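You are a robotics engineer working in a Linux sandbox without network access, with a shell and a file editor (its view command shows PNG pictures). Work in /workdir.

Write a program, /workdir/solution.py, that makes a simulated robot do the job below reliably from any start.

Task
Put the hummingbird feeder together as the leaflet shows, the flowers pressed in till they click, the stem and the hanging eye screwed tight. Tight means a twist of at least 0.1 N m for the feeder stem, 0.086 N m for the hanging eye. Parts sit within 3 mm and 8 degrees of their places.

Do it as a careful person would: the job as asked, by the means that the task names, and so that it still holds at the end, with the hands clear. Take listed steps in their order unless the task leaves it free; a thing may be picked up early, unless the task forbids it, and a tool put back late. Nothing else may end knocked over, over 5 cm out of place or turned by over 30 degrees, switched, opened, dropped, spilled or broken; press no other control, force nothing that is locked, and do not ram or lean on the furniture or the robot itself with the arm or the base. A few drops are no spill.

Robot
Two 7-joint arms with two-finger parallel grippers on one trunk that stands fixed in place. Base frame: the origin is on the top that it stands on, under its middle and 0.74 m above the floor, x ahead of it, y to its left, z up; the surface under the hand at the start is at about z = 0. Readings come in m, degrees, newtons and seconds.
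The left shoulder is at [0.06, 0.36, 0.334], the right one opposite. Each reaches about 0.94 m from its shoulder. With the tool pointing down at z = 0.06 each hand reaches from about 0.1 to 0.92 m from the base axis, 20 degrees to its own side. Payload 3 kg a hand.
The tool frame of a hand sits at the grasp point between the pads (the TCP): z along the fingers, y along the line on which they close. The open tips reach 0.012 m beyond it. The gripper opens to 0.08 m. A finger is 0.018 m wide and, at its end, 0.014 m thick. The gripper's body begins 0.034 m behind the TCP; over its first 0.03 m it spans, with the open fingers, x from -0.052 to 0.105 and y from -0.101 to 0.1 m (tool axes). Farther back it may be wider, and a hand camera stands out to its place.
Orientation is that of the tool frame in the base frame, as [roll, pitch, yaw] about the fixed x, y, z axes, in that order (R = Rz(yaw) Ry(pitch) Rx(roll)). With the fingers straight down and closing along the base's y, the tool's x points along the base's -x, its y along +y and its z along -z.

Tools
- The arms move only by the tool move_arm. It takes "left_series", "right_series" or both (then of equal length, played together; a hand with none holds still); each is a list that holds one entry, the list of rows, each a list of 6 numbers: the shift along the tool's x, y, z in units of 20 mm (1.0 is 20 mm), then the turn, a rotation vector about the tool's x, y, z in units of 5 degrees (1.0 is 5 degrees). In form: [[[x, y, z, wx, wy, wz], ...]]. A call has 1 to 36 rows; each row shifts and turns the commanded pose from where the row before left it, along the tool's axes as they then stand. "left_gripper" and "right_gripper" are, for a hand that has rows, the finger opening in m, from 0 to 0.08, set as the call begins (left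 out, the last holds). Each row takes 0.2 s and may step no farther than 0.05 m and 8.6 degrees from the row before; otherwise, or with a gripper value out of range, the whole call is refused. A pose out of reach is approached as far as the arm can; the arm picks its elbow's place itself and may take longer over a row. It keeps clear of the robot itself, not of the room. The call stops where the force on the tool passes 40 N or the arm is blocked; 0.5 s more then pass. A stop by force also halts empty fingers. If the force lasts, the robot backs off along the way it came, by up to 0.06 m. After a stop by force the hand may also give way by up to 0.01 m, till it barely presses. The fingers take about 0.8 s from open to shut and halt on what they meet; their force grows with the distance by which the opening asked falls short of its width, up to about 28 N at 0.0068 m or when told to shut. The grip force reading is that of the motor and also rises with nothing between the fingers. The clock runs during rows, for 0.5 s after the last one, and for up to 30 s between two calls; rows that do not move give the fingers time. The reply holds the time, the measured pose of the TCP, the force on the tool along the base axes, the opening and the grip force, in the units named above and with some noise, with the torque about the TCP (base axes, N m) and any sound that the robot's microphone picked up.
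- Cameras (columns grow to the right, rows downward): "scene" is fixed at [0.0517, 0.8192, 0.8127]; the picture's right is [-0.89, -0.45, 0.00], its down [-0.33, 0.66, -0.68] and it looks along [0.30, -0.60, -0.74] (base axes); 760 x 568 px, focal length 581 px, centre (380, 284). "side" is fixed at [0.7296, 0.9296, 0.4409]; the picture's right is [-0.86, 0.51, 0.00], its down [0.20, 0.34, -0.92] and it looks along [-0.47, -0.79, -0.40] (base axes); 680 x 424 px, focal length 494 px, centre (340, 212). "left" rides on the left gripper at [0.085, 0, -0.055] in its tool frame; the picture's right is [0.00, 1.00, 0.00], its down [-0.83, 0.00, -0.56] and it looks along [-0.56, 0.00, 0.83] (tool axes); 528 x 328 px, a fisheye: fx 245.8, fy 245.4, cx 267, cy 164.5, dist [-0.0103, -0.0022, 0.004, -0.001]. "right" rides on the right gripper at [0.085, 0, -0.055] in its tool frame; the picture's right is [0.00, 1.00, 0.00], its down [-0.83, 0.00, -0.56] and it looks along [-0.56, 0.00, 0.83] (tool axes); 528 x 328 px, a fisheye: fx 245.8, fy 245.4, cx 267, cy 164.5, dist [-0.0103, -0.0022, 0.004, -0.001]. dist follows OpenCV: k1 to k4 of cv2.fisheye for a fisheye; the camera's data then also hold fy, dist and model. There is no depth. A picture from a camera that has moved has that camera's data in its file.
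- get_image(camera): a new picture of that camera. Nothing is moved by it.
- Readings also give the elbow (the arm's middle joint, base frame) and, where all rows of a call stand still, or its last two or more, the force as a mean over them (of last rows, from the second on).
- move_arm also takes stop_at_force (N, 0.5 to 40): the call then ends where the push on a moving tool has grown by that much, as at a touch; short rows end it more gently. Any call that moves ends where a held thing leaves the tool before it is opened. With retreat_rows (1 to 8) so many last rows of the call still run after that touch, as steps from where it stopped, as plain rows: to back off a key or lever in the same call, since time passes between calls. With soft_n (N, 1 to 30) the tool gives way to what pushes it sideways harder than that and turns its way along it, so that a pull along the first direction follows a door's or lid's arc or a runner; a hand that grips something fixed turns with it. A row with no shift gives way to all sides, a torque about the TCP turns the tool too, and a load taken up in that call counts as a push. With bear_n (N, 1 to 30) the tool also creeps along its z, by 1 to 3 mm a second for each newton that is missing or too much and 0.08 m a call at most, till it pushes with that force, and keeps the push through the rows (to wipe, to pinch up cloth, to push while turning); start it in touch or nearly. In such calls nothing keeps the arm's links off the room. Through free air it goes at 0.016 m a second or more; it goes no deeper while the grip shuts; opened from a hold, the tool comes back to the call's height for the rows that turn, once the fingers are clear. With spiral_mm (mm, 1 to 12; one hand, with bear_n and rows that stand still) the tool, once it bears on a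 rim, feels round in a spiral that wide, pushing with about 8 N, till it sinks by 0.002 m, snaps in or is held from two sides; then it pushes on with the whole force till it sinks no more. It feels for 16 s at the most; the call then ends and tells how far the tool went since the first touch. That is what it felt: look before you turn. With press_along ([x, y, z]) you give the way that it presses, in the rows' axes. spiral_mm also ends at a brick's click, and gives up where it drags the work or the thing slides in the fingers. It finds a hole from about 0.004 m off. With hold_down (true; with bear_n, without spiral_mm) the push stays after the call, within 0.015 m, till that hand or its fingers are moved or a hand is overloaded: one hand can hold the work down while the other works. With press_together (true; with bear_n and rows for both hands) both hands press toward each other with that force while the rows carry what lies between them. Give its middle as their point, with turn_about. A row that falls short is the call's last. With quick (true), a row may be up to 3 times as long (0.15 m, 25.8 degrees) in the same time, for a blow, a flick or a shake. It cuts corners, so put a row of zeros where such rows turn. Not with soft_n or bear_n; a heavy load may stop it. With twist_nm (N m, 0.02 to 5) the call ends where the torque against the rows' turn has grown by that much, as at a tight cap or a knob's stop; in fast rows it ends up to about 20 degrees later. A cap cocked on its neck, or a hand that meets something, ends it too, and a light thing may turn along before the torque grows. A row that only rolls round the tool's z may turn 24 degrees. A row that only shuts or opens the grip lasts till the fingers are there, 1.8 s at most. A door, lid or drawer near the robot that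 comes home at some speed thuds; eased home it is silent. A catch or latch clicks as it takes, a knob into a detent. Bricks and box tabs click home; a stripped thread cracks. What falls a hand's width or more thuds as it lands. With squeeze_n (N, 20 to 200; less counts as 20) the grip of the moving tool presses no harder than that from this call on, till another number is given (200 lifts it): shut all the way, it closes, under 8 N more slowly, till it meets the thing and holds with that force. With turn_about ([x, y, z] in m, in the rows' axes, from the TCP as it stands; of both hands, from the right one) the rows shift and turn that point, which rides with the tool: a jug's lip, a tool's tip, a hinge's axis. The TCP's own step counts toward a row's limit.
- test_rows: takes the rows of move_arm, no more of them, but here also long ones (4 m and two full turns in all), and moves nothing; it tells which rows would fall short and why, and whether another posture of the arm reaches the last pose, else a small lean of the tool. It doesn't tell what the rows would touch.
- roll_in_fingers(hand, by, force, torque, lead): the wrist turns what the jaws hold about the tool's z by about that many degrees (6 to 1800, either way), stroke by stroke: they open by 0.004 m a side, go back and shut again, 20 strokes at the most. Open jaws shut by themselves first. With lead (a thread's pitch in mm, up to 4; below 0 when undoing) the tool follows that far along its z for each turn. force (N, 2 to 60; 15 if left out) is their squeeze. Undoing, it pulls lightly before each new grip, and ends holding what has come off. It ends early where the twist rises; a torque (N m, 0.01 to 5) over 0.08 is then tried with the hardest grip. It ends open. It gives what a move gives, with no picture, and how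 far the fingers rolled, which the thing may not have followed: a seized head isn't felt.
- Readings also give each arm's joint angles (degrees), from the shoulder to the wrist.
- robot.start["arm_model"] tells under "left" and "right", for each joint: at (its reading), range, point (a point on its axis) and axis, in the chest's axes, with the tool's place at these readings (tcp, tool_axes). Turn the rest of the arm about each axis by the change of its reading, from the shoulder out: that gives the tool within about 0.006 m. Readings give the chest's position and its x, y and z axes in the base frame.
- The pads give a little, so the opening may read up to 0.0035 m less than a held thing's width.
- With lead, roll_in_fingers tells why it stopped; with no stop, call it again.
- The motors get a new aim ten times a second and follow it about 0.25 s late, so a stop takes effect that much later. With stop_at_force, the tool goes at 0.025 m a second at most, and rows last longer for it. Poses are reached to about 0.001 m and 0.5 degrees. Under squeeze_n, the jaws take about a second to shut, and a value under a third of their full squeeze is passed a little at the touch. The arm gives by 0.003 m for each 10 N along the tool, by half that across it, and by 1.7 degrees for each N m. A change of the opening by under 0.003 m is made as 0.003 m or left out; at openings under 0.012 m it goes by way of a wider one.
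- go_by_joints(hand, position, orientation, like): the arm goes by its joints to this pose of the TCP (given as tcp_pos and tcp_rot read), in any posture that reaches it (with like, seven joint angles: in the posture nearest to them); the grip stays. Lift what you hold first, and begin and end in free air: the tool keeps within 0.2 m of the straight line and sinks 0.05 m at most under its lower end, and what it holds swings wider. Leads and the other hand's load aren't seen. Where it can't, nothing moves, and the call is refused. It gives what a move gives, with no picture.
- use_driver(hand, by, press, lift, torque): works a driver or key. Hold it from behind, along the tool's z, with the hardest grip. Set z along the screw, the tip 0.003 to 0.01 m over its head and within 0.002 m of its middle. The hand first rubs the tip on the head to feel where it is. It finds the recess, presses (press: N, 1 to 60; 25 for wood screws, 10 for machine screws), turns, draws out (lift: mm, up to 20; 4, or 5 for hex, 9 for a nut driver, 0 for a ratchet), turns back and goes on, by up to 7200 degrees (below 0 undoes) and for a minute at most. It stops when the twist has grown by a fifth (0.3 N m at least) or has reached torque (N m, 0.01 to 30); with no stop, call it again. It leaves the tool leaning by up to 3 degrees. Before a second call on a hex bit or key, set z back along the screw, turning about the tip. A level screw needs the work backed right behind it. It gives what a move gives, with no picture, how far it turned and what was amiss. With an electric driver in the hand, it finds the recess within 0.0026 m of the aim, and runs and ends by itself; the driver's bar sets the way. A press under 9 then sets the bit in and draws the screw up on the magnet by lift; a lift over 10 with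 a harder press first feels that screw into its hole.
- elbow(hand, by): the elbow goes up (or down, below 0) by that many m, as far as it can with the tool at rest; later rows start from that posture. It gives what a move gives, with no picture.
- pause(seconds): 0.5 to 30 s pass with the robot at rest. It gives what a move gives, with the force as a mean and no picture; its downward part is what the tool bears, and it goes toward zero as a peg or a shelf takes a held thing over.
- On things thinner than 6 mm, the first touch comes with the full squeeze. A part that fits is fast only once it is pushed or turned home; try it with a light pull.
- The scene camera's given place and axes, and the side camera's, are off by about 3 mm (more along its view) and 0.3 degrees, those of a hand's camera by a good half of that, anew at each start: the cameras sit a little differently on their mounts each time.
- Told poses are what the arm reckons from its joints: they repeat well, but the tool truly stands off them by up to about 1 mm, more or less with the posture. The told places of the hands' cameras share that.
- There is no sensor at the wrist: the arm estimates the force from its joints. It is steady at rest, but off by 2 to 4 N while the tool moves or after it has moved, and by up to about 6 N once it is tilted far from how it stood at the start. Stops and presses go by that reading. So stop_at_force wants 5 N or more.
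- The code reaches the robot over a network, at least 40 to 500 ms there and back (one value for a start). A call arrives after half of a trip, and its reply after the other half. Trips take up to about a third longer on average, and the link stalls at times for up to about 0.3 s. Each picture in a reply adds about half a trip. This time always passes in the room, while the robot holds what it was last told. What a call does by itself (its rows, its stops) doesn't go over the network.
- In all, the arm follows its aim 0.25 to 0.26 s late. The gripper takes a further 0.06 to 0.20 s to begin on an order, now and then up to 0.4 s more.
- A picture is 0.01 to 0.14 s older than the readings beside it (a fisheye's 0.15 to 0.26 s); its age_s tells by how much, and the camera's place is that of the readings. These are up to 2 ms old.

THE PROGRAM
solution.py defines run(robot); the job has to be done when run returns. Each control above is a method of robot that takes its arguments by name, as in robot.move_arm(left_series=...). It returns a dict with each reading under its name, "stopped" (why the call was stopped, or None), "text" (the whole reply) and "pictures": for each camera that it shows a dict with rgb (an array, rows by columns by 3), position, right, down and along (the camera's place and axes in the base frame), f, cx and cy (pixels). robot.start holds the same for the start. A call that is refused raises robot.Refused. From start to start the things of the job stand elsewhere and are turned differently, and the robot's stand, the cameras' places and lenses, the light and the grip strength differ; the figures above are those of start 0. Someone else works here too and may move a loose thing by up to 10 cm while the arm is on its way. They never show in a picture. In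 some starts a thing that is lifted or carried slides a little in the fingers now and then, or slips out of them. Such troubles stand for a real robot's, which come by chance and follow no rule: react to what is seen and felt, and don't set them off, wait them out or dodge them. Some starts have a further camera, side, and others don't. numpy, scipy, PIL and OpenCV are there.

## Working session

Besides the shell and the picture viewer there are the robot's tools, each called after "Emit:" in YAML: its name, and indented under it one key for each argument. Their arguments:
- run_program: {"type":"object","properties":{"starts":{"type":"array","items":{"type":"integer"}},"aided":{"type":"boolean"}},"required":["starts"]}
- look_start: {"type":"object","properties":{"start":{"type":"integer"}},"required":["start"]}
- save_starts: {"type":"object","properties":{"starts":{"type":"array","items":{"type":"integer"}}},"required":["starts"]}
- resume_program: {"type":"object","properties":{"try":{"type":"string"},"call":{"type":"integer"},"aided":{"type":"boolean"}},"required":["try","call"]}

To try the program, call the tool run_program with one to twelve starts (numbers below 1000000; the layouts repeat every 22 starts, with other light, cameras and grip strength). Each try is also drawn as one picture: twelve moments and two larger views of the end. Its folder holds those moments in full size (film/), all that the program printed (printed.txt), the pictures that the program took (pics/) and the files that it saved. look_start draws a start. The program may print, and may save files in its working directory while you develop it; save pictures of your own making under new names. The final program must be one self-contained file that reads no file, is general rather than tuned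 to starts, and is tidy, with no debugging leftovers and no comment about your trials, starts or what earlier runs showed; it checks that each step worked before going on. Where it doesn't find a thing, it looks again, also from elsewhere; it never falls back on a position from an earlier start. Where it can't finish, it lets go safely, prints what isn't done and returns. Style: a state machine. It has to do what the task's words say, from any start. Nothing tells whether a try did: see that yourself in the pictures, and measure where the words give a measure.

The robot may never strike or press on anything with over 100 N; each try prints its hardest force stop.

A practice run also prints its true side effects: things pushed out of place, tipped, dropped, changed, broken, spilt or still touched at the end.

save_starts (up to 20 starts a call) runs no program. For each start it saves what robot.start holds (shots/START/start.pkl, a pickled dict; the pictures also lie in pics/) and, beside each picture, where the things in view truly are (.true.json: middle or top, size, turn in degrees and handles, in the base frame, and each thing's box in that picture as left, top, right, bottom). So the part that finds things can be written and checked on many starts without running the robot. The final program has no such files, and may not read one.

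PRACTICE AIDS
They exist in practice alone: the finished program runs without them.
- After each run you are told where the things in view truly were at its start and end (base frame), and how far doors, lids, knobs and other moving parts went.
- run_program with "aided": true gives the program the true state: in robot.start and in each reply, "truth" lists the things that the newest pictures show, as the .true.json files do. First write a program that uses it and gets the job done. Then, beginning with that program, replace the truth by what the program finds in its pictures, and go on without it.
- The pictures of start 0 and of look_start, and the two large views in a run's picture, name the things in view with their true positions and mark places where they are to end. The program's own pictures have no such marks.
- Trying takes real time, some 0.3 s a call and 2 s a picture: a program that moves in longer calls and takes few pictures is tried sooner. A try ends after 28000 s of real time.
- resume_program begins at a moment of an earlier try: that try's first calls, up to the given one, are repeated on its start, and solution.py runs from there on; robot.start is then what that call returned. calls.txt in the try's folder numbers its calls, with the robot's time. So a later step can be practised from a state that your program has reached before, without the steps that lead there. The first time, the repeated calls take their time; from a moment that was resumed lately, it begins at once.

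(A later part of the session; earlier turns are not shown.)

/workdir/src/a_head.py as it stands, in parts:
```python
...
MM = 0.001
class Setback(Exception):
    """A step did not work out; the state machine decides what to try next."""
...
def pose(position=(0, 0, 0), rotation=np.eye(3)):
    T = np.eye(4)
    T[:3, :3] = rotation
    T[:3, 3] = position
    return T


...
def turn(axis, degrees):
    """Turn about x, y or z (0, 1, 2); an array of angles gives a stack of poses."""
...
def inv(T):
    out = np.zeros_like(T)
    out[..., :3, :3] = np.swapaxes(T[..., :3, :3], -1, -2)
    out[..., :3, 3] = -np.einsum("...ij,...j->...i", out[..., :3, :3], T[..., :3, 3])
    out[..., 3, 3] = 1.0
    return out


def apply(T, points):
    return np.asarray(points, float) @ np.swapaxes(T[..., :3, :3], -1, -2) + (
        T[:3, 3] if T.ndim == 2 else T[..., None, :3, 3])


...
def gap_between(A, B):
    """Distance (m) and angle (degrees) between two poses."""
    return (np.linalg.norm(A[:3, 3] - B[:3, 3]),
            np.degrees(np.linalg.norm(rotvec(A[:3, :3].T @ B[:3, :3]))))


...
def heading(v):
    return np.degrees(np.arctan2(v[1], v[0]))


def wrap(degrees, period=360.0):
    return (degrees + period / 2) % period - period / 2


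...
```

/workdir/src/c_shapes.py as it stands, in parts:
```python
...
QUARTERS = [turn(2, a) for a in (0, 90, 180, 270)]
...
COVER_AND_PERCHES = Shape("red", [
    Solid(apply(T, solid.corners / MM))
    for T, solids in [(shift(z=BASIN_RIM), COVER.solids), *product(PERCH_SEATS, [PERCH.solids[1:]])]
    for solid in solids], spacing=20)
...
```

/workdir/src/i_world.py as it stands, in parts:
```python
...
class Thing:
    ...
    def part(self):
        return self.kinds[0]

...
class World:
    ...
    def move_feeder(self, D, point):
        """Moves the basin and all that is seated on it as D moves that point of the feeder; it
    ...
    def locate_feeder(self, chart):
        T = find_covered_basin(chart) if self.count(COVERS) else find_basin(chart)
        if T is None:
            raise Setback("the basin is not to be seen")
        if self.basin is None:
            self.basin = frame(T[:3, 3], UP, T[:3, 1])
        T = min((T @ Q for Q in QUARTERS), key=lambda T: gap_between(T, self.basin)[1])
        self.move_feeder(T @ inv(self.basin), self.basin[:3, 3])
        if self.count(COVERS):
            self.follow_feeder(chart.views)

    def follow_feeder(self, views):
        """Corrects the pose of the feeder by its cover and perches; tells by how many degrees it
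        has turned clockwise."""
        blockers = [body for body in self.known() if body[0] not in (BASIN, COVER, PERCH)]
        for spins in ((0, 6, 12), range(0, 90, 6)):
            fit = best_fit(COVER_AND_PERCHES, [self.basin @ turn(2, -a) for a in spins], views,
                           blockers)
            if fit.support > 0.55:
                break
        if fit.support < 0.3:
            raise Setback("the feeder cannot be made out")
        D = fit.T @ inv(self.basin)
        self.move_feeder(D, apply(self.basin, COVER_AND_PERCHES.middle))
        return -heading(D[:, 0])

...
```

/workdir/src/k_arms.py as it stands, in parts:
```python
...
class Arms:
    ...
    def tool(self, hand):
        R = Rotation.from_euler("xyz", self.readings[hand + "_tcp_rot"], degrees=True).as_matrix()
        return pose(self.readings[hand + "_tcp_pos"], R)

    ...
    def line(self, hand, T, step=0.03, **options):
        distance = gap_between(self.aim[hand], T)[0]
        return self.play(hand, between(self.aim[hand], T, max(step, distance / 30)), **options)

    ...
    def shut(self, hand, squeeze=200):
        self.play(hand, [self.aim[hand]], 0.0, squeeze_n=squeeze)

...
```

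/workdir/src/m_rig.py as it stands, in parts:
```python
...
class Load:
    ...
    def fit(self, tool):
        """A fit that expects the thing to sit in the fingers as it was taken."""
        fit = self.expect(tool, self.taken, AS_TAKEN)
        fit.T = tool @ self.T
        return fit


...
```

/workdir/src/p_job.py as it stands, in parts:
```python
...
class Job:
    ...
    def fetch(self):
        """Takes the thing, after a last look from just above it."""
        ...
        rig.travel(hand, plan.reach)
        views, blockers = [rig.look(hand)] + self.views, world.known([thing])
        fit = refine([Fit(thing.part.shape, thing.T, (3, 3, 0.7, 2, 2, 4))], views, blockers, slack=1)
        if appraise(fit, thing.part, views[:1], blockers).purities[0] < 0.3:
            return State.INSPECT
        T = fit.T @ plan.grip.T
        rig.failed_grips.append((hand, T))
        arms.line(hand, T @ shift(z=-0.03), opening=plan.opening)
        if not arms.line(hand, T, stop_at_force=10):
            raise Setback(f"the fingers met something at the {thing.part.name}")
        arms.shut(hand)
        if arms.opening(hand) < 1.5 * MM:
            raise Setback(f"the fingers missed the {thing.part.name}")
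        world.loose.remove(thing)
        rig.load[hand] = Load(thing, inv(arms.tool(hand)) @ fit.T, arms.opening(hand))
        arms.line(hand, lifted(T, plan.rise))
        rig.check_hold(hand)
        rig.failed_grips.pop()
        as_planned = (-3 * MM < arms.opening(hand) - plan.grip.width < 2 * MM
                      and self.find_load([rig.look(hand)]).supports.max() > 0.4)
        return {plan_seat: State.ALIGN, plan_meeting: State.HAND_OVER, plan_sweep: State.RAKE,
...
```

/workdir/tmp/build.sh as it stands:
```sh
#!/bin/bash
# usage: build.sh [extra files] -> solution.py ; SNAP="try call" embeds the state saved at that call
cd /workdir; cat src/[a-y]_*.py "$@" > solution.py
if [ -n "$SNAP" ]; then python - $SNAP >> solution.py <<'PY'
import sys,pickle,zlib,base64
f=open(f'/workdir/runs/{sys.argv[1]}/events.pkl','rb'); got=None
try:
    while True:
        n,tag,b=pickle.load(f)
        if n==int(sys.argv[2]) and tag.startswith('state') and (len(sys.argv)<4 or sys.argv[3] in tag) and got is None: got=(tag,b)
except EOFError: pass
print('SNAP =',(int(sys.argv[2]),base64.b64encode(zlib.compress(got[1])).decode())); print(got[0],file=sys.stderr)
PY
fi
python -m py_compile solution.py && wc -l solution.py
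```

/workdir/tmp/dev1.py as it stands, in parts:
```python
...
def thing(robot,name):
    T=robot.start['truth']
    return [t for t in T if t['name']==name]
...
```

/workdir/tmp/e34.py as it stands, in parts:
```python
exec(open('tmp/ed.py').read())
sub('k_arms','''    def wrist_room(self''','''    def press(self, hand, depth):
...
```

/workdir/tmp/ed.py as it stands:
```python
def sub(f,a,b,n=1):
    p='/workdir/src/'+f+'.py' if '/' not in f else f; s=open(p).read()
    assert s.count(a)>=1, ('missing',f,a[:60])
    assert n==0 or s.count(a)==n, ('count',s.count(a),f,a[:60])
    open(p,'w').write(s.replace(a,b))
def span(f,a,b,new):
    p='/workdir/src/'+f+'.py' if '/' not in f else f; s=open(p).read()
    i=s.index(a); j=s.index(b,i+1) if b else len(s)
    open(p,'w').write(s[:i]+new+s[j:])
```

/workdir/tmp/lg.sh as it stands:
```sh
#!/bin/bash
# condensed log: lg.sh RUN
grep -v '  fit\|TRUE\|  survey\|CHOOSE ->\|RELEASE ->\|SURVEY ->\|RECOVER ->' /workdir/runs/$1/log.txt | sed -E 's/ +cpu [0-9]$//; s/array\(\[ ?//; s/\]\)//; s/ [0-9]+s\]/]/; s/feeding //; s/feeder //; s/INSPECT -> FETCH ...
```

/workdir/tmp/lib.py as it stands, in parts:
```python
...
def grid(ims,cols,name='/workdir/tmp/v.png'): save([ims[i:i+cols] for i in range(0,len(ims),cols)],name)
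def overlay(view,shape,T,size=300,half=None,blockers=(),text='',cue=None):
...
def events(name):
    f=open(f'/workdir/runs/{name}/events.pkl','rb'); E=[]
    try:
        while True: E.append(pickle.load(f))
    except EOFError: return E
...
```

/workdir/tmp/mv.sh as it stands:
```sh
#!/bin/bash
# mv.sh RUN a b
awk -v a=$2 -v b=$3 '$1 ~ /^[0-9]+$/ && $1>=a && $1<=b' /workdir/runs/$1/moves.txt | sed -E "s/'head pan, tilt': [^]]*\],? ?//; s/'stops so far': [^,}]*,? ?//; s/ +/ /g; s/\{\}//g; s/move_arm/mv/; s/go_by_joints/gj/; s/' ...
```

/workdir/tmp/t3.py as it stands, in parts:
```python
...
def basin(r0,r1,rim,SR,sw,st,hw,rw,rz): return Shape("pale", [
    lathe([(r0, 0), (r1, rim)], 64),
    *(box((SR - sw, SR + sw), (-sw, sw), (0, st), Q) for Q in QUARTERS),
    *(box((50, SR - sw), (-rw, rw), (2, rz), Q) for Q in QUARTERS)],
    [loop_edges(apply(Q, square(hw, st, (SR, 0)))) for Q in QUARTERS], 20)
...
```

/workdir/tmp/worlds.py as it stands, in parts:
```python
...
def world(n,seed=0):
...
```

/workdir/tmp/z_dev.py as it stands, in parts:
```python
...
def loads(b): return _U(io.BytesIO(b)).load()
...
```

```bash
cd /workdir; export OMP_NUM_THREADS=1 OPENBLAS_NUM_THREADS=1; cat > tmp/t50.py <<'E'
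exec(open('/workdir/tmp/lib.py').read())
last=None
for k,t,b in events(sys.argv[1]):
    if t.startswith('state'):
        j=loads(b)
        if j.world.basin is not None:
            h=heading(j.world.basin[:,0])
            if last is None or abs(wrap(h-last))>2: print(k,t,round(h,1),j.facing); last=h
E
python tmp/t50.py 032_start19; python tmp/t50.py 032_start8
```

```text
25 state choose 0.3 0.3236980807607991
596 state tighten -5.1 0.3236980807607991
624 state check_screw 0.3 0.3236980807607991
657 state insert -89.8 0.3236980807607991
1029 state check_screw -53.6 0.3236980807607991
24 state choose -3.7 -3.7177603695112915
957 state check_screw -17.9 -3.7177603695112915
```

```bash
cd /workdir; export OMP_NUM_THREADS=1 OPENBLAS_NUM_THREADS=1; grep -H "SETBACK" runs/03[12]_start*/log.txt | cut -c6-130; cat src/g_parts.py
```

```text
031_start11/log.txt:[370 626s] FETCH SETBACK the feeding flower has left the fingers 
031_start11/log.txt:[853 1446s] SCREW SETBACK the fingers met something at the hanging eye 
031_start11/log.txt:[903 1524s] SCREW SETBACK the fingers met something at the hanging eye 
031_start11/log.txt:[955 1608s] SCREW SETBACK the fingers met something at the hanging eye 
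031_start11/log.txt:[1006 1688s] SCREW SETBACK the fingers met something at the hanging eye 
031_start13/log.txt:[143 200s] PUT_DOWN SETBACK the perch has left the fingers 
031_start13/log.txt:[335 482s] INSPECT SETBACK the feeding flower cannot be made out 
031_start13/log.txt:[452 648s] INSPECT SETBACK the feeding flower cannot be made out 
031_start13/log.txt:[523 765s] ALIGN SETBACK the feeding flower and its place cannot be made out 
031_start13/log.txt:[587 863s] FETCH SETBACK the fingers met something at the feeding flower 
031_start13/log.txt:[909 1298s] ALIGN SETBACK the feeder cannot be made out 
031_start14/log.txt:[825 1096s] FETCH SETBACK the fingers met something at the hanging eye 
031_start19/log.txt:[80 114s] FETCH SETBACK the perch has left the fingers 
031_start19/log.txt:[219 305s] FETCH SETBACK the fingers missed the perch 
031_start19/log.txt:[287 405s] PUT_DOWN SETBACK the perch has left the fingers 
031_start19/log.txt:[571 807s] FETCH SETBACK the fingers missed the feeding flower 
031_start19/log.txt:[656 945s] RAKE SETBACK the feeder stem has left the fingers 
031_start19/log.txt:[706 1022s] INSPECT SETBACK the hanging eye cannot be made out 
031_start19/log.txt:[755 1094s] INSPECT SETBACK the hanging eye cannot be made out 
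031_start19/log.txt:[805 1177s] MAKE_ROOM SETBACK there is no room to take the feeder stem 
031_start19/log.txt:[855 1258s] MAKE_ROOM SETBACK there is no room to take the feeder stem 
031_start19/log.txt:[911 1350s] MAKE_ROOM SETBACK there is no room to take the feeder stem 
031_start9/log.txt:[420 613s] INSERT SETBACK the feeding flower does not go into its place 
031_start9/log.txt:[942 1394s] START_THREAD SETBACK the thread of the hanging eye has not caught 
031_start9/log.txt:[948 1407s] SURVEY SETBACK the hanging eye has left the fingers 
031_start9/log.txt:[977 1453s] CHOOSE SETBACK no hanging eye is to be seen 
031_start9/log.txt:[1003 1491s] CHOOSE SETBACK no hanging eye is to be seen 
031_start9/log.txt:[1030 1531s] CHOOSE SETBACK no hanging eye is to be seen 
031_start9/log.txt:[1057 1569s] CHOOSE SETBACK no hanging eye is to be seen 
031_start9/log.txt:[1085 1617s] CHOOSE SETBACK no hanging eye is to be seen 
031_start9/log.txt:[1111 1653s] CHOOSE SETBACK no hanging eye is to be seen 
031_start9/log.txt:[1138 1693s] CHOOSE SETBACK no hanging eye is to be seen 
031_start9/log.txt:[1165 1733s] CHOOSE SETBACK no hanging eye is to be seen 
031_start9/log.txt:[1193 1778s] CHOOSE SETBACK no hanging eye is to be seen 
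031_start9/log.txt:[1220 1818s] CHOOSE SETBACK no hanging eye is to be seen 
031_start9/log.txt:[1247 1858s] CHOOSE SETBACK no hanging eye is to be seen 
031_start9/log.txt:[1274 1898s] CHOOSE SETBACK no hanging eye is to be seen 
031_start9/log.txt:[1302 1947s] CHOOSE SETBACK no hanging eye is to be seen 
031_start9/log.txt:[1328 1985s] CHOOSE SETBACK no hanging eye is to be seen 
031_start9/log.txt:[1355 2026s] CHOOSE SETBACK no hanging eye is to be seen 
031_start9/log.txt:[1382 2066s] CHOOSE SETBACK no hanging eye is to be seen 
031_start9/log.txt:[1410 2112s] CHOOSE SETBACK no hanging eye is to be seen 
031_start9/log.txt:[1435 2149s] CHOOSE SETBACK no hanging eye is to be seen 
031_start9/log.txt:[1462 2187s] CHOOSE SETBACK no hanging eye is to be seen 
031_start9/log.txt:[1489 2227s] CHOOSE SETBACK no hanging eye is to be seen 
031_start9/log.txt:[1517 2273s] CHOOSE SETBACK no hanging eye is to be seen 
031_start9/log.txt:[1543 2311s] CHOOSE SETBACK no hanging eye is to be seen 
032_start18/log.txt:[225 320s] FETCH SETBACK the fingers missed the feeder cover 
032_start18/log.txt:[753 1032s] FETCH SETBACK the fingers met something at the hanging eye 
032_start19/log.txt:[755 991s] INSPECT SETBACK the hanging eye cannot be made out 
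032_start19/log.txt:[793 1044s] FETCH SETBACK the fingers met something at the hanging eye 
032_start7/log.txt:[409 673s] INSPECT SETBACK the feeding flower cannot be made out 
032_start8/log.txt:[107 161s] FETCH SETBACK the left arm has no way for its next move 
032_start8/log.txt:[628 939s] ALIGN SETBACK the feeder cannot be made out 
032_start9/log.txt:[376 589s] INSPECT SETBACK the feeding flower cannot be made out 


# --------------------------------------------------------------------------------------------
# The parts of the kit and the ways to hold them
# --------------------------------------------------------------------------------------------

class Grip:
    """The tool's pose in the frame of the part, the width between the pads, and a rating. With a
    fitting grip the part can be seated; it still holds if the tool stays back by spare."""

    def __init__(self, T, width, cost, fitting, spare):
        self.T, self.width, self.cost, self.fitting, self.spare = T, width, cost, fitting, spare

    def backed(self, by):
        return Grip(self.T @ shift(z=-by), self.width, self.cost + 80 * by, self.fitting, 0.0)


def grips(at, width, spins, leans, cost=0.0, fitting=False, back=None, spare=4, skew=np.eye(4)):
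    """Grips that come down the z axis of the frame at (mm) and close along its y, spun about
    that z and leaning about that y. With back, the finger tips stay that far above its origin."""
    found = []
    for spin, lean in product(spins, leans):
        T = turn(1, lean) @ DOWN @ shift(z=-3 * MM * abs(np.sin(np.radians(lean))))
        if back is not None:
            T[2, 3] = (back + max(-12 * T[2, 2], -4) + 9 * abs(T[2, 0])) * MM
        T = pose(at[:3, 3] * MM, at[:3, :3]) @ turn(2, spin) @ T @ skew
        found.append(Grip(T, width * MM, cost + 0.25 * (min(abs(lean), 60) / 45) ** 2, fitting,
                          spare * MM))
    return found


def orientations(period, step, most_tilt):
    """Turns that cover all the ways in which a part with this symmetry about z can lie."""
    count = int(41253 / step ** 2)
    tilts = np.degrees(np.arccos(np.linspace(1, -1, count)))
    leanings = (turn(2, np.arange(count) * 137.508) @ turn(1, tilts)
                @ turn(2, np.arange(count) * -137.508))[tilts <= most_tilt]
    rolls = turn(2, np.arange(0, max(period, 1), step))
    return (leanings[:, None] @ rolls).reshape(-1, 4, 4)


class Part:
    """A kind of part. Its outline is the same after a turn of period degrees about its z (0: any
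    turn); twists are the turns that only its holes tell apart."""

    def __init__(self, name, shape, period, holds, step=15, most_tilt=180, twists=(), slide=0.0):
        self.name, self.shape, self.period, self.grips = name, shape, period, holds
        self.turns = orientations(period, step, most_tilt)[:, :3, :3].astype(np.float32)
        self.twists = twists
        self.slide = slide * MM
        self.cell = max(np.linalg.norm(s.corners - shape.middle, axis=1).max()
                        for s in shape.solids) / 14
        self.dots = (thinned(np.concatenate([s.surface(self.cell) for s in shape.solids]),
                             0.8 * self.cell) - shape.middle).astype(np.float32)


ALL_ROUND, BOTH_WAYS, SIDES = range(0, 360, 15), (0, 180), (0, 90, 180, 270)
COARSE_ROUND = range(0, 360, 30)
FLIP = turn(0, 180)
BAR = shift(PERCH_BAR_X, 0, PERCH_BAR_Z)

PERCHES = Part("perch", PERCH, 360, [
    *grips(shift(z=PERCH_PEG), 12.2, BOTH_WAYS, range(-48, 49, 8), 0, True, 1.5, 8),
    *grips(shift(z=PERCH_PEG) @ FLIP, 8.3, SIDES, range(-90, 91, 15), 0.1, back=3.5),
    *grips(shift(z=26), 12.2, BOTH_WAYS, (-180, -150, -120, -90, -70, 70, 90, 120, 150), 0.4),
    *(grip for side in (-90, 90) for grip in grips(
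        BAR @ turn(0, side), 5.8, range(0, 360, 45), range(-75, 76, 25), 0.3, back=6, spare=7)),
    *grips(BAR, 44, BOTH_WAYS, range(-180, 180, 20), 1.2, spare=9)])

FLOWERS = Part("feeding flower", FLOWER, 60, [
    *grips(shift(z=FLOWER_DISC), 13.4, ALL_ROUND, range(-50, 51, 10), fitting=True, back=0.8),
    *grips(shift(z=FLOWER_PEG) @ FLIP, 8, COARSE_ROUND, range(-90, 91, 15), 0.1, back=1),
    *grips(shift(z=FLOWER_DISC), 13.4, COARSE_ROUND, (-90, -70, 70, 90), 0.5, back=0.8)])

COVERS = Part("feeder cover", COVER, 0, grips(
    shift(z=COVER_PLATE), 34, ALL_ROUND, range(-40, 41, 10), fitting=True, back=2), 7, 45,
    turn(2, np.arange(0, 90, 3)))

STEMS = Part("feeder stem", STEM, 0, [
    *grips(shift(z=STEM_TOP - 24), 5.8, ALL_ROUND, (0,), fitting=True),
    *grips(shift(z=STEM_COLLAR - 30), 11.6, ALL_ROUND, (-120, -105, -90, 90, 105, 120))], 5)

GUARDS = Part("rain guard", GUARD, 0, [
    *grips(shift(z=GUARD_DOME), 29.8, ALL_ROUND, (-48, 48), fitting=True, back=2),
    *grips(shift(z=GUARD_DOME), 29.8, ALL_ROUND, (-24, 0, 24), 1.0, True, 2)],
    most_tilt=0, slide=38)

BEADS = Part("bead", BEAD, 0, [
    *(grip for at in (np.eye(4), shift(z=BEAD_TOP) @ FLIP) for grip in grips(
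        at, 24.8, COARSE_ROUND, (-20, 0, 20), fitting=at[2, 2] > 0, back=2)),
    *grips(shift(z=BEAD_TOP / 2), 24.8, COARSE_ROUND, (-90, -60, 60, 90), 0.3),
    *grips(shift(z=BEAD_TOP / 2) @ turn(0, 90), 18, (0,), COARSE_ROUND, 0.3)],
    twists=orientations(0, 12, 90), slide=20)

MOATS = Part("ant moat", MOAT, 0, [
    *grips(np.eye(4), 51.6, ALL_ROUND, range(-30, 31, 15), fitting=True, back=6),
    *grips(shift(z=MOAT_RIM) @ FLIP, 51.2, COARSE_ROUND, (-30, 0, 30), 0.1, back=10),
    *grips(shift(z=14), 51.4, COARSE_ROUND, (-120, -90, -60, 60, 90, 120), 0.2)], slide=5)

EYES = Part("hanging eye", EYE, 180, [
    *grips(shift(z=EYE_NUT), 4.2, BOTH_WAYS, (0,), fitting=True, back=2.5),
    *grips(shift(z=EYE_NUT) @ FLIP, 24, COARSE_ROUND, range(-120, 121, 15), back=0.5),
    *grips(shift(z=EYE_RING_Z + 3), 4.2, BOTH_WAYS, (-90, -60, -30, 30, 60, 90), 0.5)])


class Thread:
    """How many turns a part takes, the grips to run it down with, and those to tighten it with.
    The pads slip at about the squeeze times half the width that they hold, and that has to be
    well over the twist that counts as tight: 0.3 N m at the stem's collar and at the eye's nut."""

    def __init__(self, turns, running, firm):
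        self.degrees, self.running, self.firm = 360.0 * turns, running, firm


PITCH, SQUEEZE = 0.9 * MM, 28
EYE_NUT_GRIPS = grips(shift(z=EYE_NUT - 1.5), 24, COARSE_ROUND, (0,), spare=0)
EYE_THREAD = Thread(6, EYE_NUT_GRIPS, EYE_NUT_GRIPS)
STEM_THREAD = Thread(4, grips(shift(z=STEM_TOP - 22), 5.8, COARSE_ROUND, (0,), spare=0),
                     grips(shift(z=STEM_COLLAR - 1.6), 21.4, ALL_ROUND, (50, 60), spare=0))


class Step:
    """A step of the leaflet: the part goes to each of the places, given in the frame of the base.
    It may be spun by these turns. Depth above its seat it first could touch, and entered above
    it, it can no longer fall off (all in mm)."""

    def __init__(self, part, base, places, spins, depth, entered, thread=None):
        self.part, self.base, self.spins, self.thread = part, base, spins, thread
        self.places = [pose(T[:3, 3] * MM, T[:3, :3]) for T in places]
        self.depth, self.entered = depth * MM, entered * MM


ANY_SPIN = list(turn(2, np.arange(0, 360, 20)))
FLOWER_SINKS = 8.0
GUARD_SEAT = 46.0
BEAD_SEAT = GUARD_SEAT + GUARD_TOP
MOAT_SEAT = BEAD_SEAT + BEAD_TOP
EYE_SEAT = 142.7

STEPS = [
    Step(PERCHES, BASIN, PERCH_SEATS, [np.eye(4)], PERCH_PEG, 13),
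    Step(COVERS, BASIN, [shift(z=BASIN_RIM)], QUARTERS, STUD_TOP - BASIN_RIM, 17),
    Step(FLOWERS, COVER, [Q @ shift(PORT_RADIUS, 0, COVER_PLATE - FLOWER_SINKS) for Q in QUARTERS],
         ANY_SPIN, FLOWER_SINKS + 1, 5.5),
    Step(STEMS, COVER, [shift(z=POST_TOP - BASIN_RIM)], ANY_SPIN, STUD_TOP - POST_TOP, 6,
         STEM_THREAD),
    Step(GUARDS, STEM, [shift(z=GUARD_SEAT)], ANY_SPIN, STEM_TOP - GUARD_SEAT, 67),
    Step(BEADS, STEM, [shift(z=BEAD_SEAT)], ANY_SPIN, STEM_TOP - BEAD_SEAT, 48),
    Step(MOATS, STEM, [shift(z=MOAT_SEAT)], ANY_SPIN, STEM_TOP - MOAT_SEAT, 31),
    Step(EYES, MOAT, [shift(z=EYE_SEAT - MOAT_SEAT)], ANY_SPIN, STEM_TOP - EYE_SEAT, 6.9,
         EYE_THREAD)]
```

```bash
cd /workdir; tmp/mv.sh 032_start19 790 793 220; grep '^793 ' runs/032_start19/texts.txt | cut -c1-420; tmp/mv.sh 032_start18 750 753 220;  grep '^753 ' runs/032_start18/texts.txt | cut -c1-420; tmp/mv.sh 031_start14 822 825 220; tmp/mv.sh 031_start13 584 587 220; tmp/mv.sh 032_start18 220 225 220
```

```text
790 pause {seconds: 0.5} 
792 mv left {left_gripper: 0.056} [466.5 457.8 42.5] F [-1.4 2.5 -1. ] M [-0.25 -0.3 0.13] gap 56.1 0.1 
793 mv left {stop_at_force: 10} [459.4 450.2 15.3] F [-0.5 1.6 0.1] M [-0.14 -0.22 0.11] gap 55.8 0.0 stopped in row 1 (left hand): the force on the tool changed by as much {stopped in row 1 (left hand): "the force on th
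793 t: 1043.7
750 pause {seconds: 0.5} 
752 mv right {right_gripper: 0.029} [323.1 7.2 47.5] F [ 2.5 0.4 -0.3] M [0.04 0.29 0. ] gap 28.9 0.1 
753 mv right {stop_at_force: 10} [326.9 11.4 18.2] F [ 1.6 -1.5 -0.5] M [0.25 0.11 0.02] gap 28.9 0.0 stopped in row 2 (right hand): the force on the tool changed by as muc {stopped in row 2 (right hand): "the force on t
753 t: 1031.5
822 pause {seconds: 0.5} {the hardest at 40 N}
824 mv right {right_gripper: 0.04} [248.3 54.9 44. ] F [-0.8 -0.6 -0.7] M [0.05 0.01 0.01] gap 40.0 0.0 {the hardest at 40 N}
825 mv right {stop_at_force: 10} [242.5 55. 16. ] F [1. 0.4 2. ] M [-0.06 0.12 0.08] gap 40.0 0.1 stopped in row 1 (right hand): the force on the tool changed by as muc {the hardest at 40 N, stopped in row 1 (right hand)
584 pause {seconds: 0.5} 
586 mv right {right_gripper: 0.038} [ 483. -429.1 49.2] F [ 3.7 0.4 -0.9] M [-0.17 0.16 0.01] gap 38.2 0.1 
587 mv right {stop_at_force: 10} [ 479.7 -428.7 33.2] F [2.9 1.9 0.2] M [-0.51 0.26 0.01] gap 38.2 0.8 stopped in row 2 (right hand): the force on the tool changed by as muc {stopped in row 2 (right hand): "the force on 
220 gj right  [222.4 76.2 90.4] F [ 0.7 -1.1 0.2] M [ 0.11 0.09 -0.06] gap 79.8 0.0 
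221 pause {seconds: 0.5} 
223 mv right {right_gripper: 0.05} [219.4 69.9 51.2] F [ 1.6 0.9 -0.2] M [-0.05 0.07 0.01] gap 49.8 0.2 
224 mv right {stop_at_force: 10} [217.7 64.5 21.8] F [ 0.9 0.4 -1.3] M [ 0.02 -0.01 0. ] gap 49.8 0.0 
225 mv right {squeeze_n: 200, right_gripper: 0.0} [217.8 64.5 21.5] F [ 0.9 0.4 -1.3] M [ 0.03 -0.02 0. ] gap 0.0 21.6 
```

```bash
cd /workdir; export OMP_NUM_THREADS=1 OPENBLAS_NUM_THREADS=1; cat > tmp/t51.py <<'E'
exec(open('/workdir/tmp/lib.py').read())
ims=[]
for name,calls in (('032_start19',(791,)),('032_start18',(751,)),('031_start14',(823,))):
    for k,t,b in events(name):
        if t=='fit' and k in calls:
            fits,views,bl=loads(b)
            for f in fits:
                print(name,k,f.T[:3,3]*1000,f.T[:3,:3].T.round(2).tolist(),f.supports)
                for v in views[:3]: ims.append(overlay(v,f.shape,f.T,300,blockers=list(bl),text=name+' '+str(k)))
grid(ims,3)
E
python tmp/t51.py
```

```text
032_start19 791 [475.24 440.85  11.79] [[0.43, 0.55, -0.71], [-0.35, -0.62, -0.7], [-0.83, 0.55, -0.08]] [0.74 0.59 0.7 ]
032_start18 751 [332.33  10.2   10.97] [[0.52, 0.83, 0.21], [0.13, 0.16, -0.98], [-0.85, 0.53, -0.03]] [0.8  0.69 0.73]
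031_start14 823 [244.23  54.41  11.92] [[0.39, 0.92, -0.07], [0.03, -0.09, -1.0], [-0.92, 0.38, -0.06]] [0.66 0.61 0.61]
```

View /workdir/tmp/v.png

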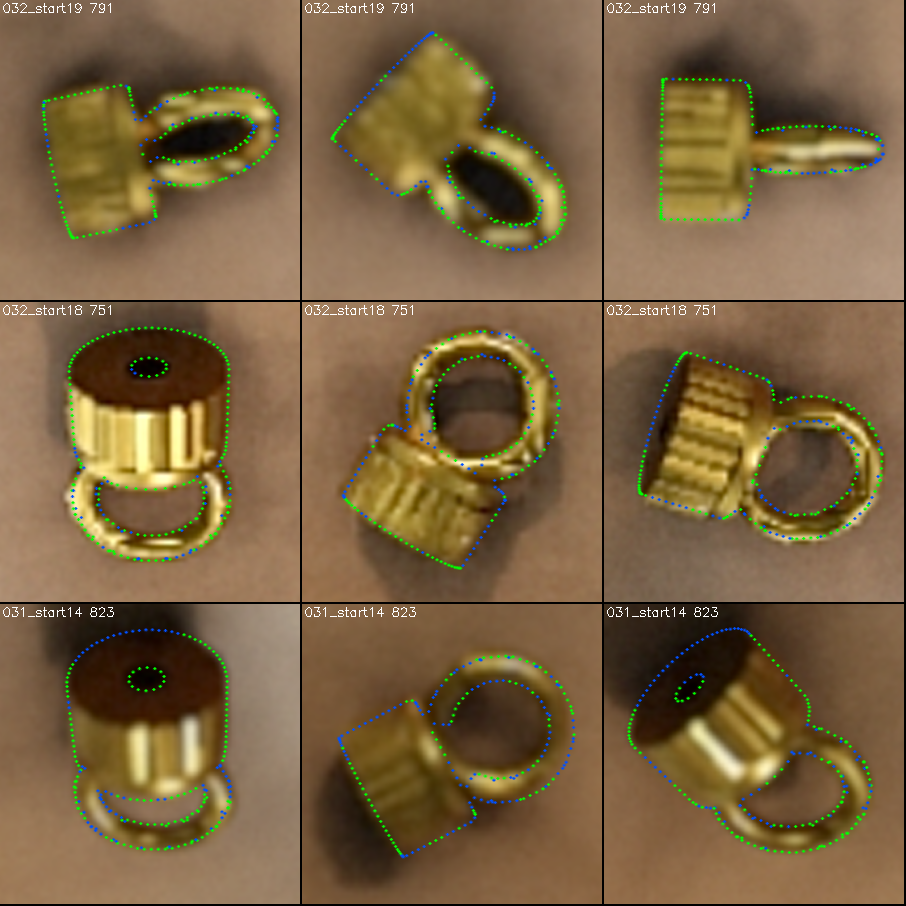

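```bash
cd /workdir; export OMP_NUM_THREADS=1 OPENBLAS_NUM_THREADS=1; cat > tmp/e1.py <<'E'
exec(open('tmp/ed.py').read())
sub('p_job','''        if not arms.line(hand, T, stop_at_force=10):
            raise Setback(f"the fingers met something at the {thing.part.name}")
        arms.shut(hand)
''','''        arms.line(hand, T, stop_at_force=10)
        if gap_between(arms.tool(hand), T)[0] > 4 * MM:
            raise Setback(f"the fingers met something at the {thing.part.name}")
        arms.shut(hand)
''')
sub('i_world','''        T = min((T @ Q for Q in QUARTERS), key=lambda T: gap_between(T, self.basin)[1])
        self.move_feeder(T @ inv(self.basin), self.basin[:3, 3])
''','''        self.move_feeder(self.feeder_motion(T), self.basin[:3, 3])
''')
sub('i_world','''        D = fit.T @ inv(self.basin)
        self.move_feeder(D, apply(self.basin, COVER_AND_PERCHES.middle))
''','''        D = self.feeder_motion(fit.T)
        self.move_feeder(D, apply(self.basin, COVER_AND_PERCHES.middle))
''')
sub('i_world','''    def follow_feeder(self, views):
''','''    def feeder_motion(self, T):
        """How the basin has moved if it is seen at this pose. It looks the same after a quarter
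        turn, and is likelier to have been taken along clockwise than the other way."""
        likely = self.basin @ turn(2, -20)
        return min(T @ QUARTERS, key=lambda T: gap_between(T, likely)[1]) @ inv(self.basin)

    def follow_feeder(self, views):
''')
E
python tmp/e1.py; grep -n "^QUARTERS" src/*.py; cat src/m_rig.py
```

```text
src/c_shapes.py:135:QUARTERS = [turn(2, a) for a in (0, 90, 180, 270)]


# --------------------------------------------------------------------------------------------
# The arms in the room: safe moves and looks
# --------------------------------------------------------------------------------------------

PARKING = {"left": (0.3, 0.58), "right": (0.3, -0.58)}
AS_TAKEN, SLID = (0.8, 0.8, 0.6, 0.6, 0.6, 3), (2, 0.5, 2, 0.8, 6, 3)


def overlook(x, y, yaw=0):
    """The tool pose whose camera looks down on this place from high up."""
    return (shift(x, y, 0.46) @ turn(2, yaw) @ turn(1, CAMERA_SLANT - 5) @ DOWN
            @ pose(-CAMERA_MOUNT[:3, 3]))


class Load:
    """A thing in a hand, its pose in the tool frame now and as it was taken, and the opening that
    held it at first."""

    def __init__(self, thing, T, width):
        self.thing, self.T, self.taken, self.width = thing, T, T, width
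        self.setbacks = 0

    def body(self):
        return self.thing.part.shape, self.T

    def expect(self, tool, T, sigma):
        """A fit that expects the thing at this pose in the tool frame. The spin of a part that is
        nearly round is never well known."""
        part = self.thing.part
        fit = Fit(part.shape, tool @ T, sigma, tool[:3, :3])
        if 0 < part.period < 360:
            fit.stiffness[3:, 3:] @= np.eye(3) - 0.85 * np.outer(fit.T[:3, 2], fit.T[:3, 2])
        return fit

    def fit(self, tool):
        """A fit that expects the thing to sit in the fingers as it was taken."""
        fit = self.expect(tool, self.taken, AS_TAKEN)
        fit.T = tool @ self.T
        return fit


class Rig:
    def __init__(self, robot):
        self.arms, self.world = Arms(robot), World()
        self.load = dict.fromkeys(HANDS)
        self.shunned = {hand: [] for hand in HANDS}
        self.failed_grips, self.layings = [], []
        self.parking = {}
        for hand in HANDS:
            options = postures(hand, overlook(*PARKING[hand]))
            self.parking[hand] = Reach(options[np.argmin(posture_cost(options))], 0.0)

    def hand_bodies(self, hand):
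        T, load = self.arms.tool(hand), self.load[hand]
        return hand_shapes(T, self.arms.opening(hand)) + (
            [(load.body()[0], T @ load.T)] if load else [])

    def space(self, hand, without=(), other_joints=None, other_opening=WIDE_OPEN):
        """The room for this arm, with the other one as it stands, or in the given posture."""
        other = OTHER[hand]
        if other_joints is None:
            other_joints, bodies = self.arms.joints(other), self.hand_bodies(other)
        else:
            bodies = hand_shapes(tool_pose(other, other_joints), other_opening)
        return Space(hand, self.world.obstacles(without), self.world.wall,
                     robot_balls(other, other_joints, WIDE_OPEN)[0], bodies)

    def own_space(self, hand, without=()):
        """The room for this arm once the other one is parked."""
        return self.space(hand, without, self.parking[OTHER[hand]].joints)

    def dislike(self, hand):
        """A cost for postures like those to which no way was found."""
        return lambda joints: sum(5.0 * (np.abs(joints - bad).max(axis=1) < 30)
                                  for bad in self.shunned[hand])

    def reach(self, space, start, ends=(), opening=WIDE_OPEN, load=None, **options):
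        return find_reach(space, self.arms.joints(space.hand), start, list(ends), opening, load,
                          self.dislike(space.hand), **options)

    def viewpoint(self, space, point, choices, screens, penalty=None):
        return find_view(space, self.arms.joints(space.hand), point, choices, screens, penalty,
                         self.dislike(space.hand))

    def try_travel(self, hand, reach):
        """Goes through free air to the posture of the reach; tells whether there was a way."""
        arms, load = self.arms, self.load[hand]
        if np.abs(reach.joints - arms.joints(hand)).max() < 1:
            return True
        refused = []
        while len(refused) < 4:
            route = find_route(self.space(hand), arms.joints(hand), reach.joints,
                               arms.opening(hand), load and load.body(), refused)
            if route is None:
                break
            for goal in route:
                leg = np.array([arms.joints(hand), goal])
                if not all(self.swing(hand, joints) for joints in short_legs(hand, *leg)):
                    refused.append(leg)
                    break
            else:
                return True
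        self.shunned[hand].append(reach.joints)
        return False

    def travel(self, hand, reach):
        if reach is None or not self.try_travel(hand, reach):
            raise NoWay(f"the {hand} arm has no way for its next move")

    def swing(self, hand, joints):
        """Goes to the posture by the joints; tells whether the robot agreed to."""
        if not self.arms.swing(hand, joints):
            return False
        self.check_hold(hand)
        if self.arms.reply["stopped"]:
            raise Setback(f"the {hand} arm was stopped: {self.arms.reply['stopped']}")
        return True

    def check_hold(self, hand):
        load = self.load[hand]
        if load and self.arms.opening(hand) < min(0.4 * load.width, 2 * MM):
            self.load[hand] = None
            raise Setback(f"the {load.thing.part.name} has left the fingers")

    def is_parked(self, hand):
        return gap_between(self.arms.tool(hand), overlook(*PARKING[hand]))[0] < 0.01

    def park(self, hand):
        """Takes the arm out of the way; if the other one blocks it, that one goes first."""
        if not self.is_parked(hand) and not self.try_travel(hand, self.parking[hand]):
            self.travel(OTHER[hand], self.parking[OTHER[hand]])
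            self.travel(hand, self.parking[hand])

    def look(self, hand):
        """A picture of that hand's camera, taken at rest."""
        arms, other = self.arms, OTHER[hand]
        picture = arms.picture(hand)
        blockers = [(PALM_BODY, arms.tool(hand)), (PALM, arms.tool(other)), *FIXTURES,
                    *((FINGER_SHADOW, arms.tool(h) @ F)
                      for h in HANDS for F in finger_poses(arms.opening(h)))]
        balls = np.concatenate([robot_balls(h, arms.joints(h), WIDE_OPEN)[0] for h in HANDS])
        return View(picture, arms.tool(hand) @ arms.mount[hand], blockers, balls)
```

```bash
cd /workdir; tmp/lg.sh 032_start18 | sed -n 5,6p; grep -n "^\[2[12][0-9] " runs/032_start18/log.txt | cut -c1-200 | head -20
```

```text
[295] I(flower, 0.19, -0.26, 0.01, tilt 0) [304] Fleft [317] A [319] In [325] ok
[333] INSPECT -> CHOOSE (hanging eye, 0.43, -0.09, 0.01, tilt 89) [341] I(flower, 0.21, -0.46, 0.01, tilt 0) [350] Fright [363] A [365] In [371] ok
117:[213 301s] INSPECT -> CHOOSE ('perch', array([ 0.33, -0.32,  0.03]), 'tilt 0') cpu 2
118:[213 301s] CHOOSE -> INSPECT  cpu 0
119:[219 310s] INSPECT -> FETCH ('feeder cover', array([0.22, 0.07, 0.01]), 'tilt 0') cpu 1
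120:[222 315s]   fit | COVER d[-0.45 -0.44  0.18] r[-0.2  -0.01 -0.02] sup[0.99 0.99 0.95] n[304 304 296]
121:[225 320s] FETCH SETBACK the fingers missed the feeder cover 
122:[229 326s] RECOVER -> SURVEY  cpu 0
```

```bash
cd /workdir; tmp/build.sh tmp/z_dev.py
```

```text
3064 solution.py
```

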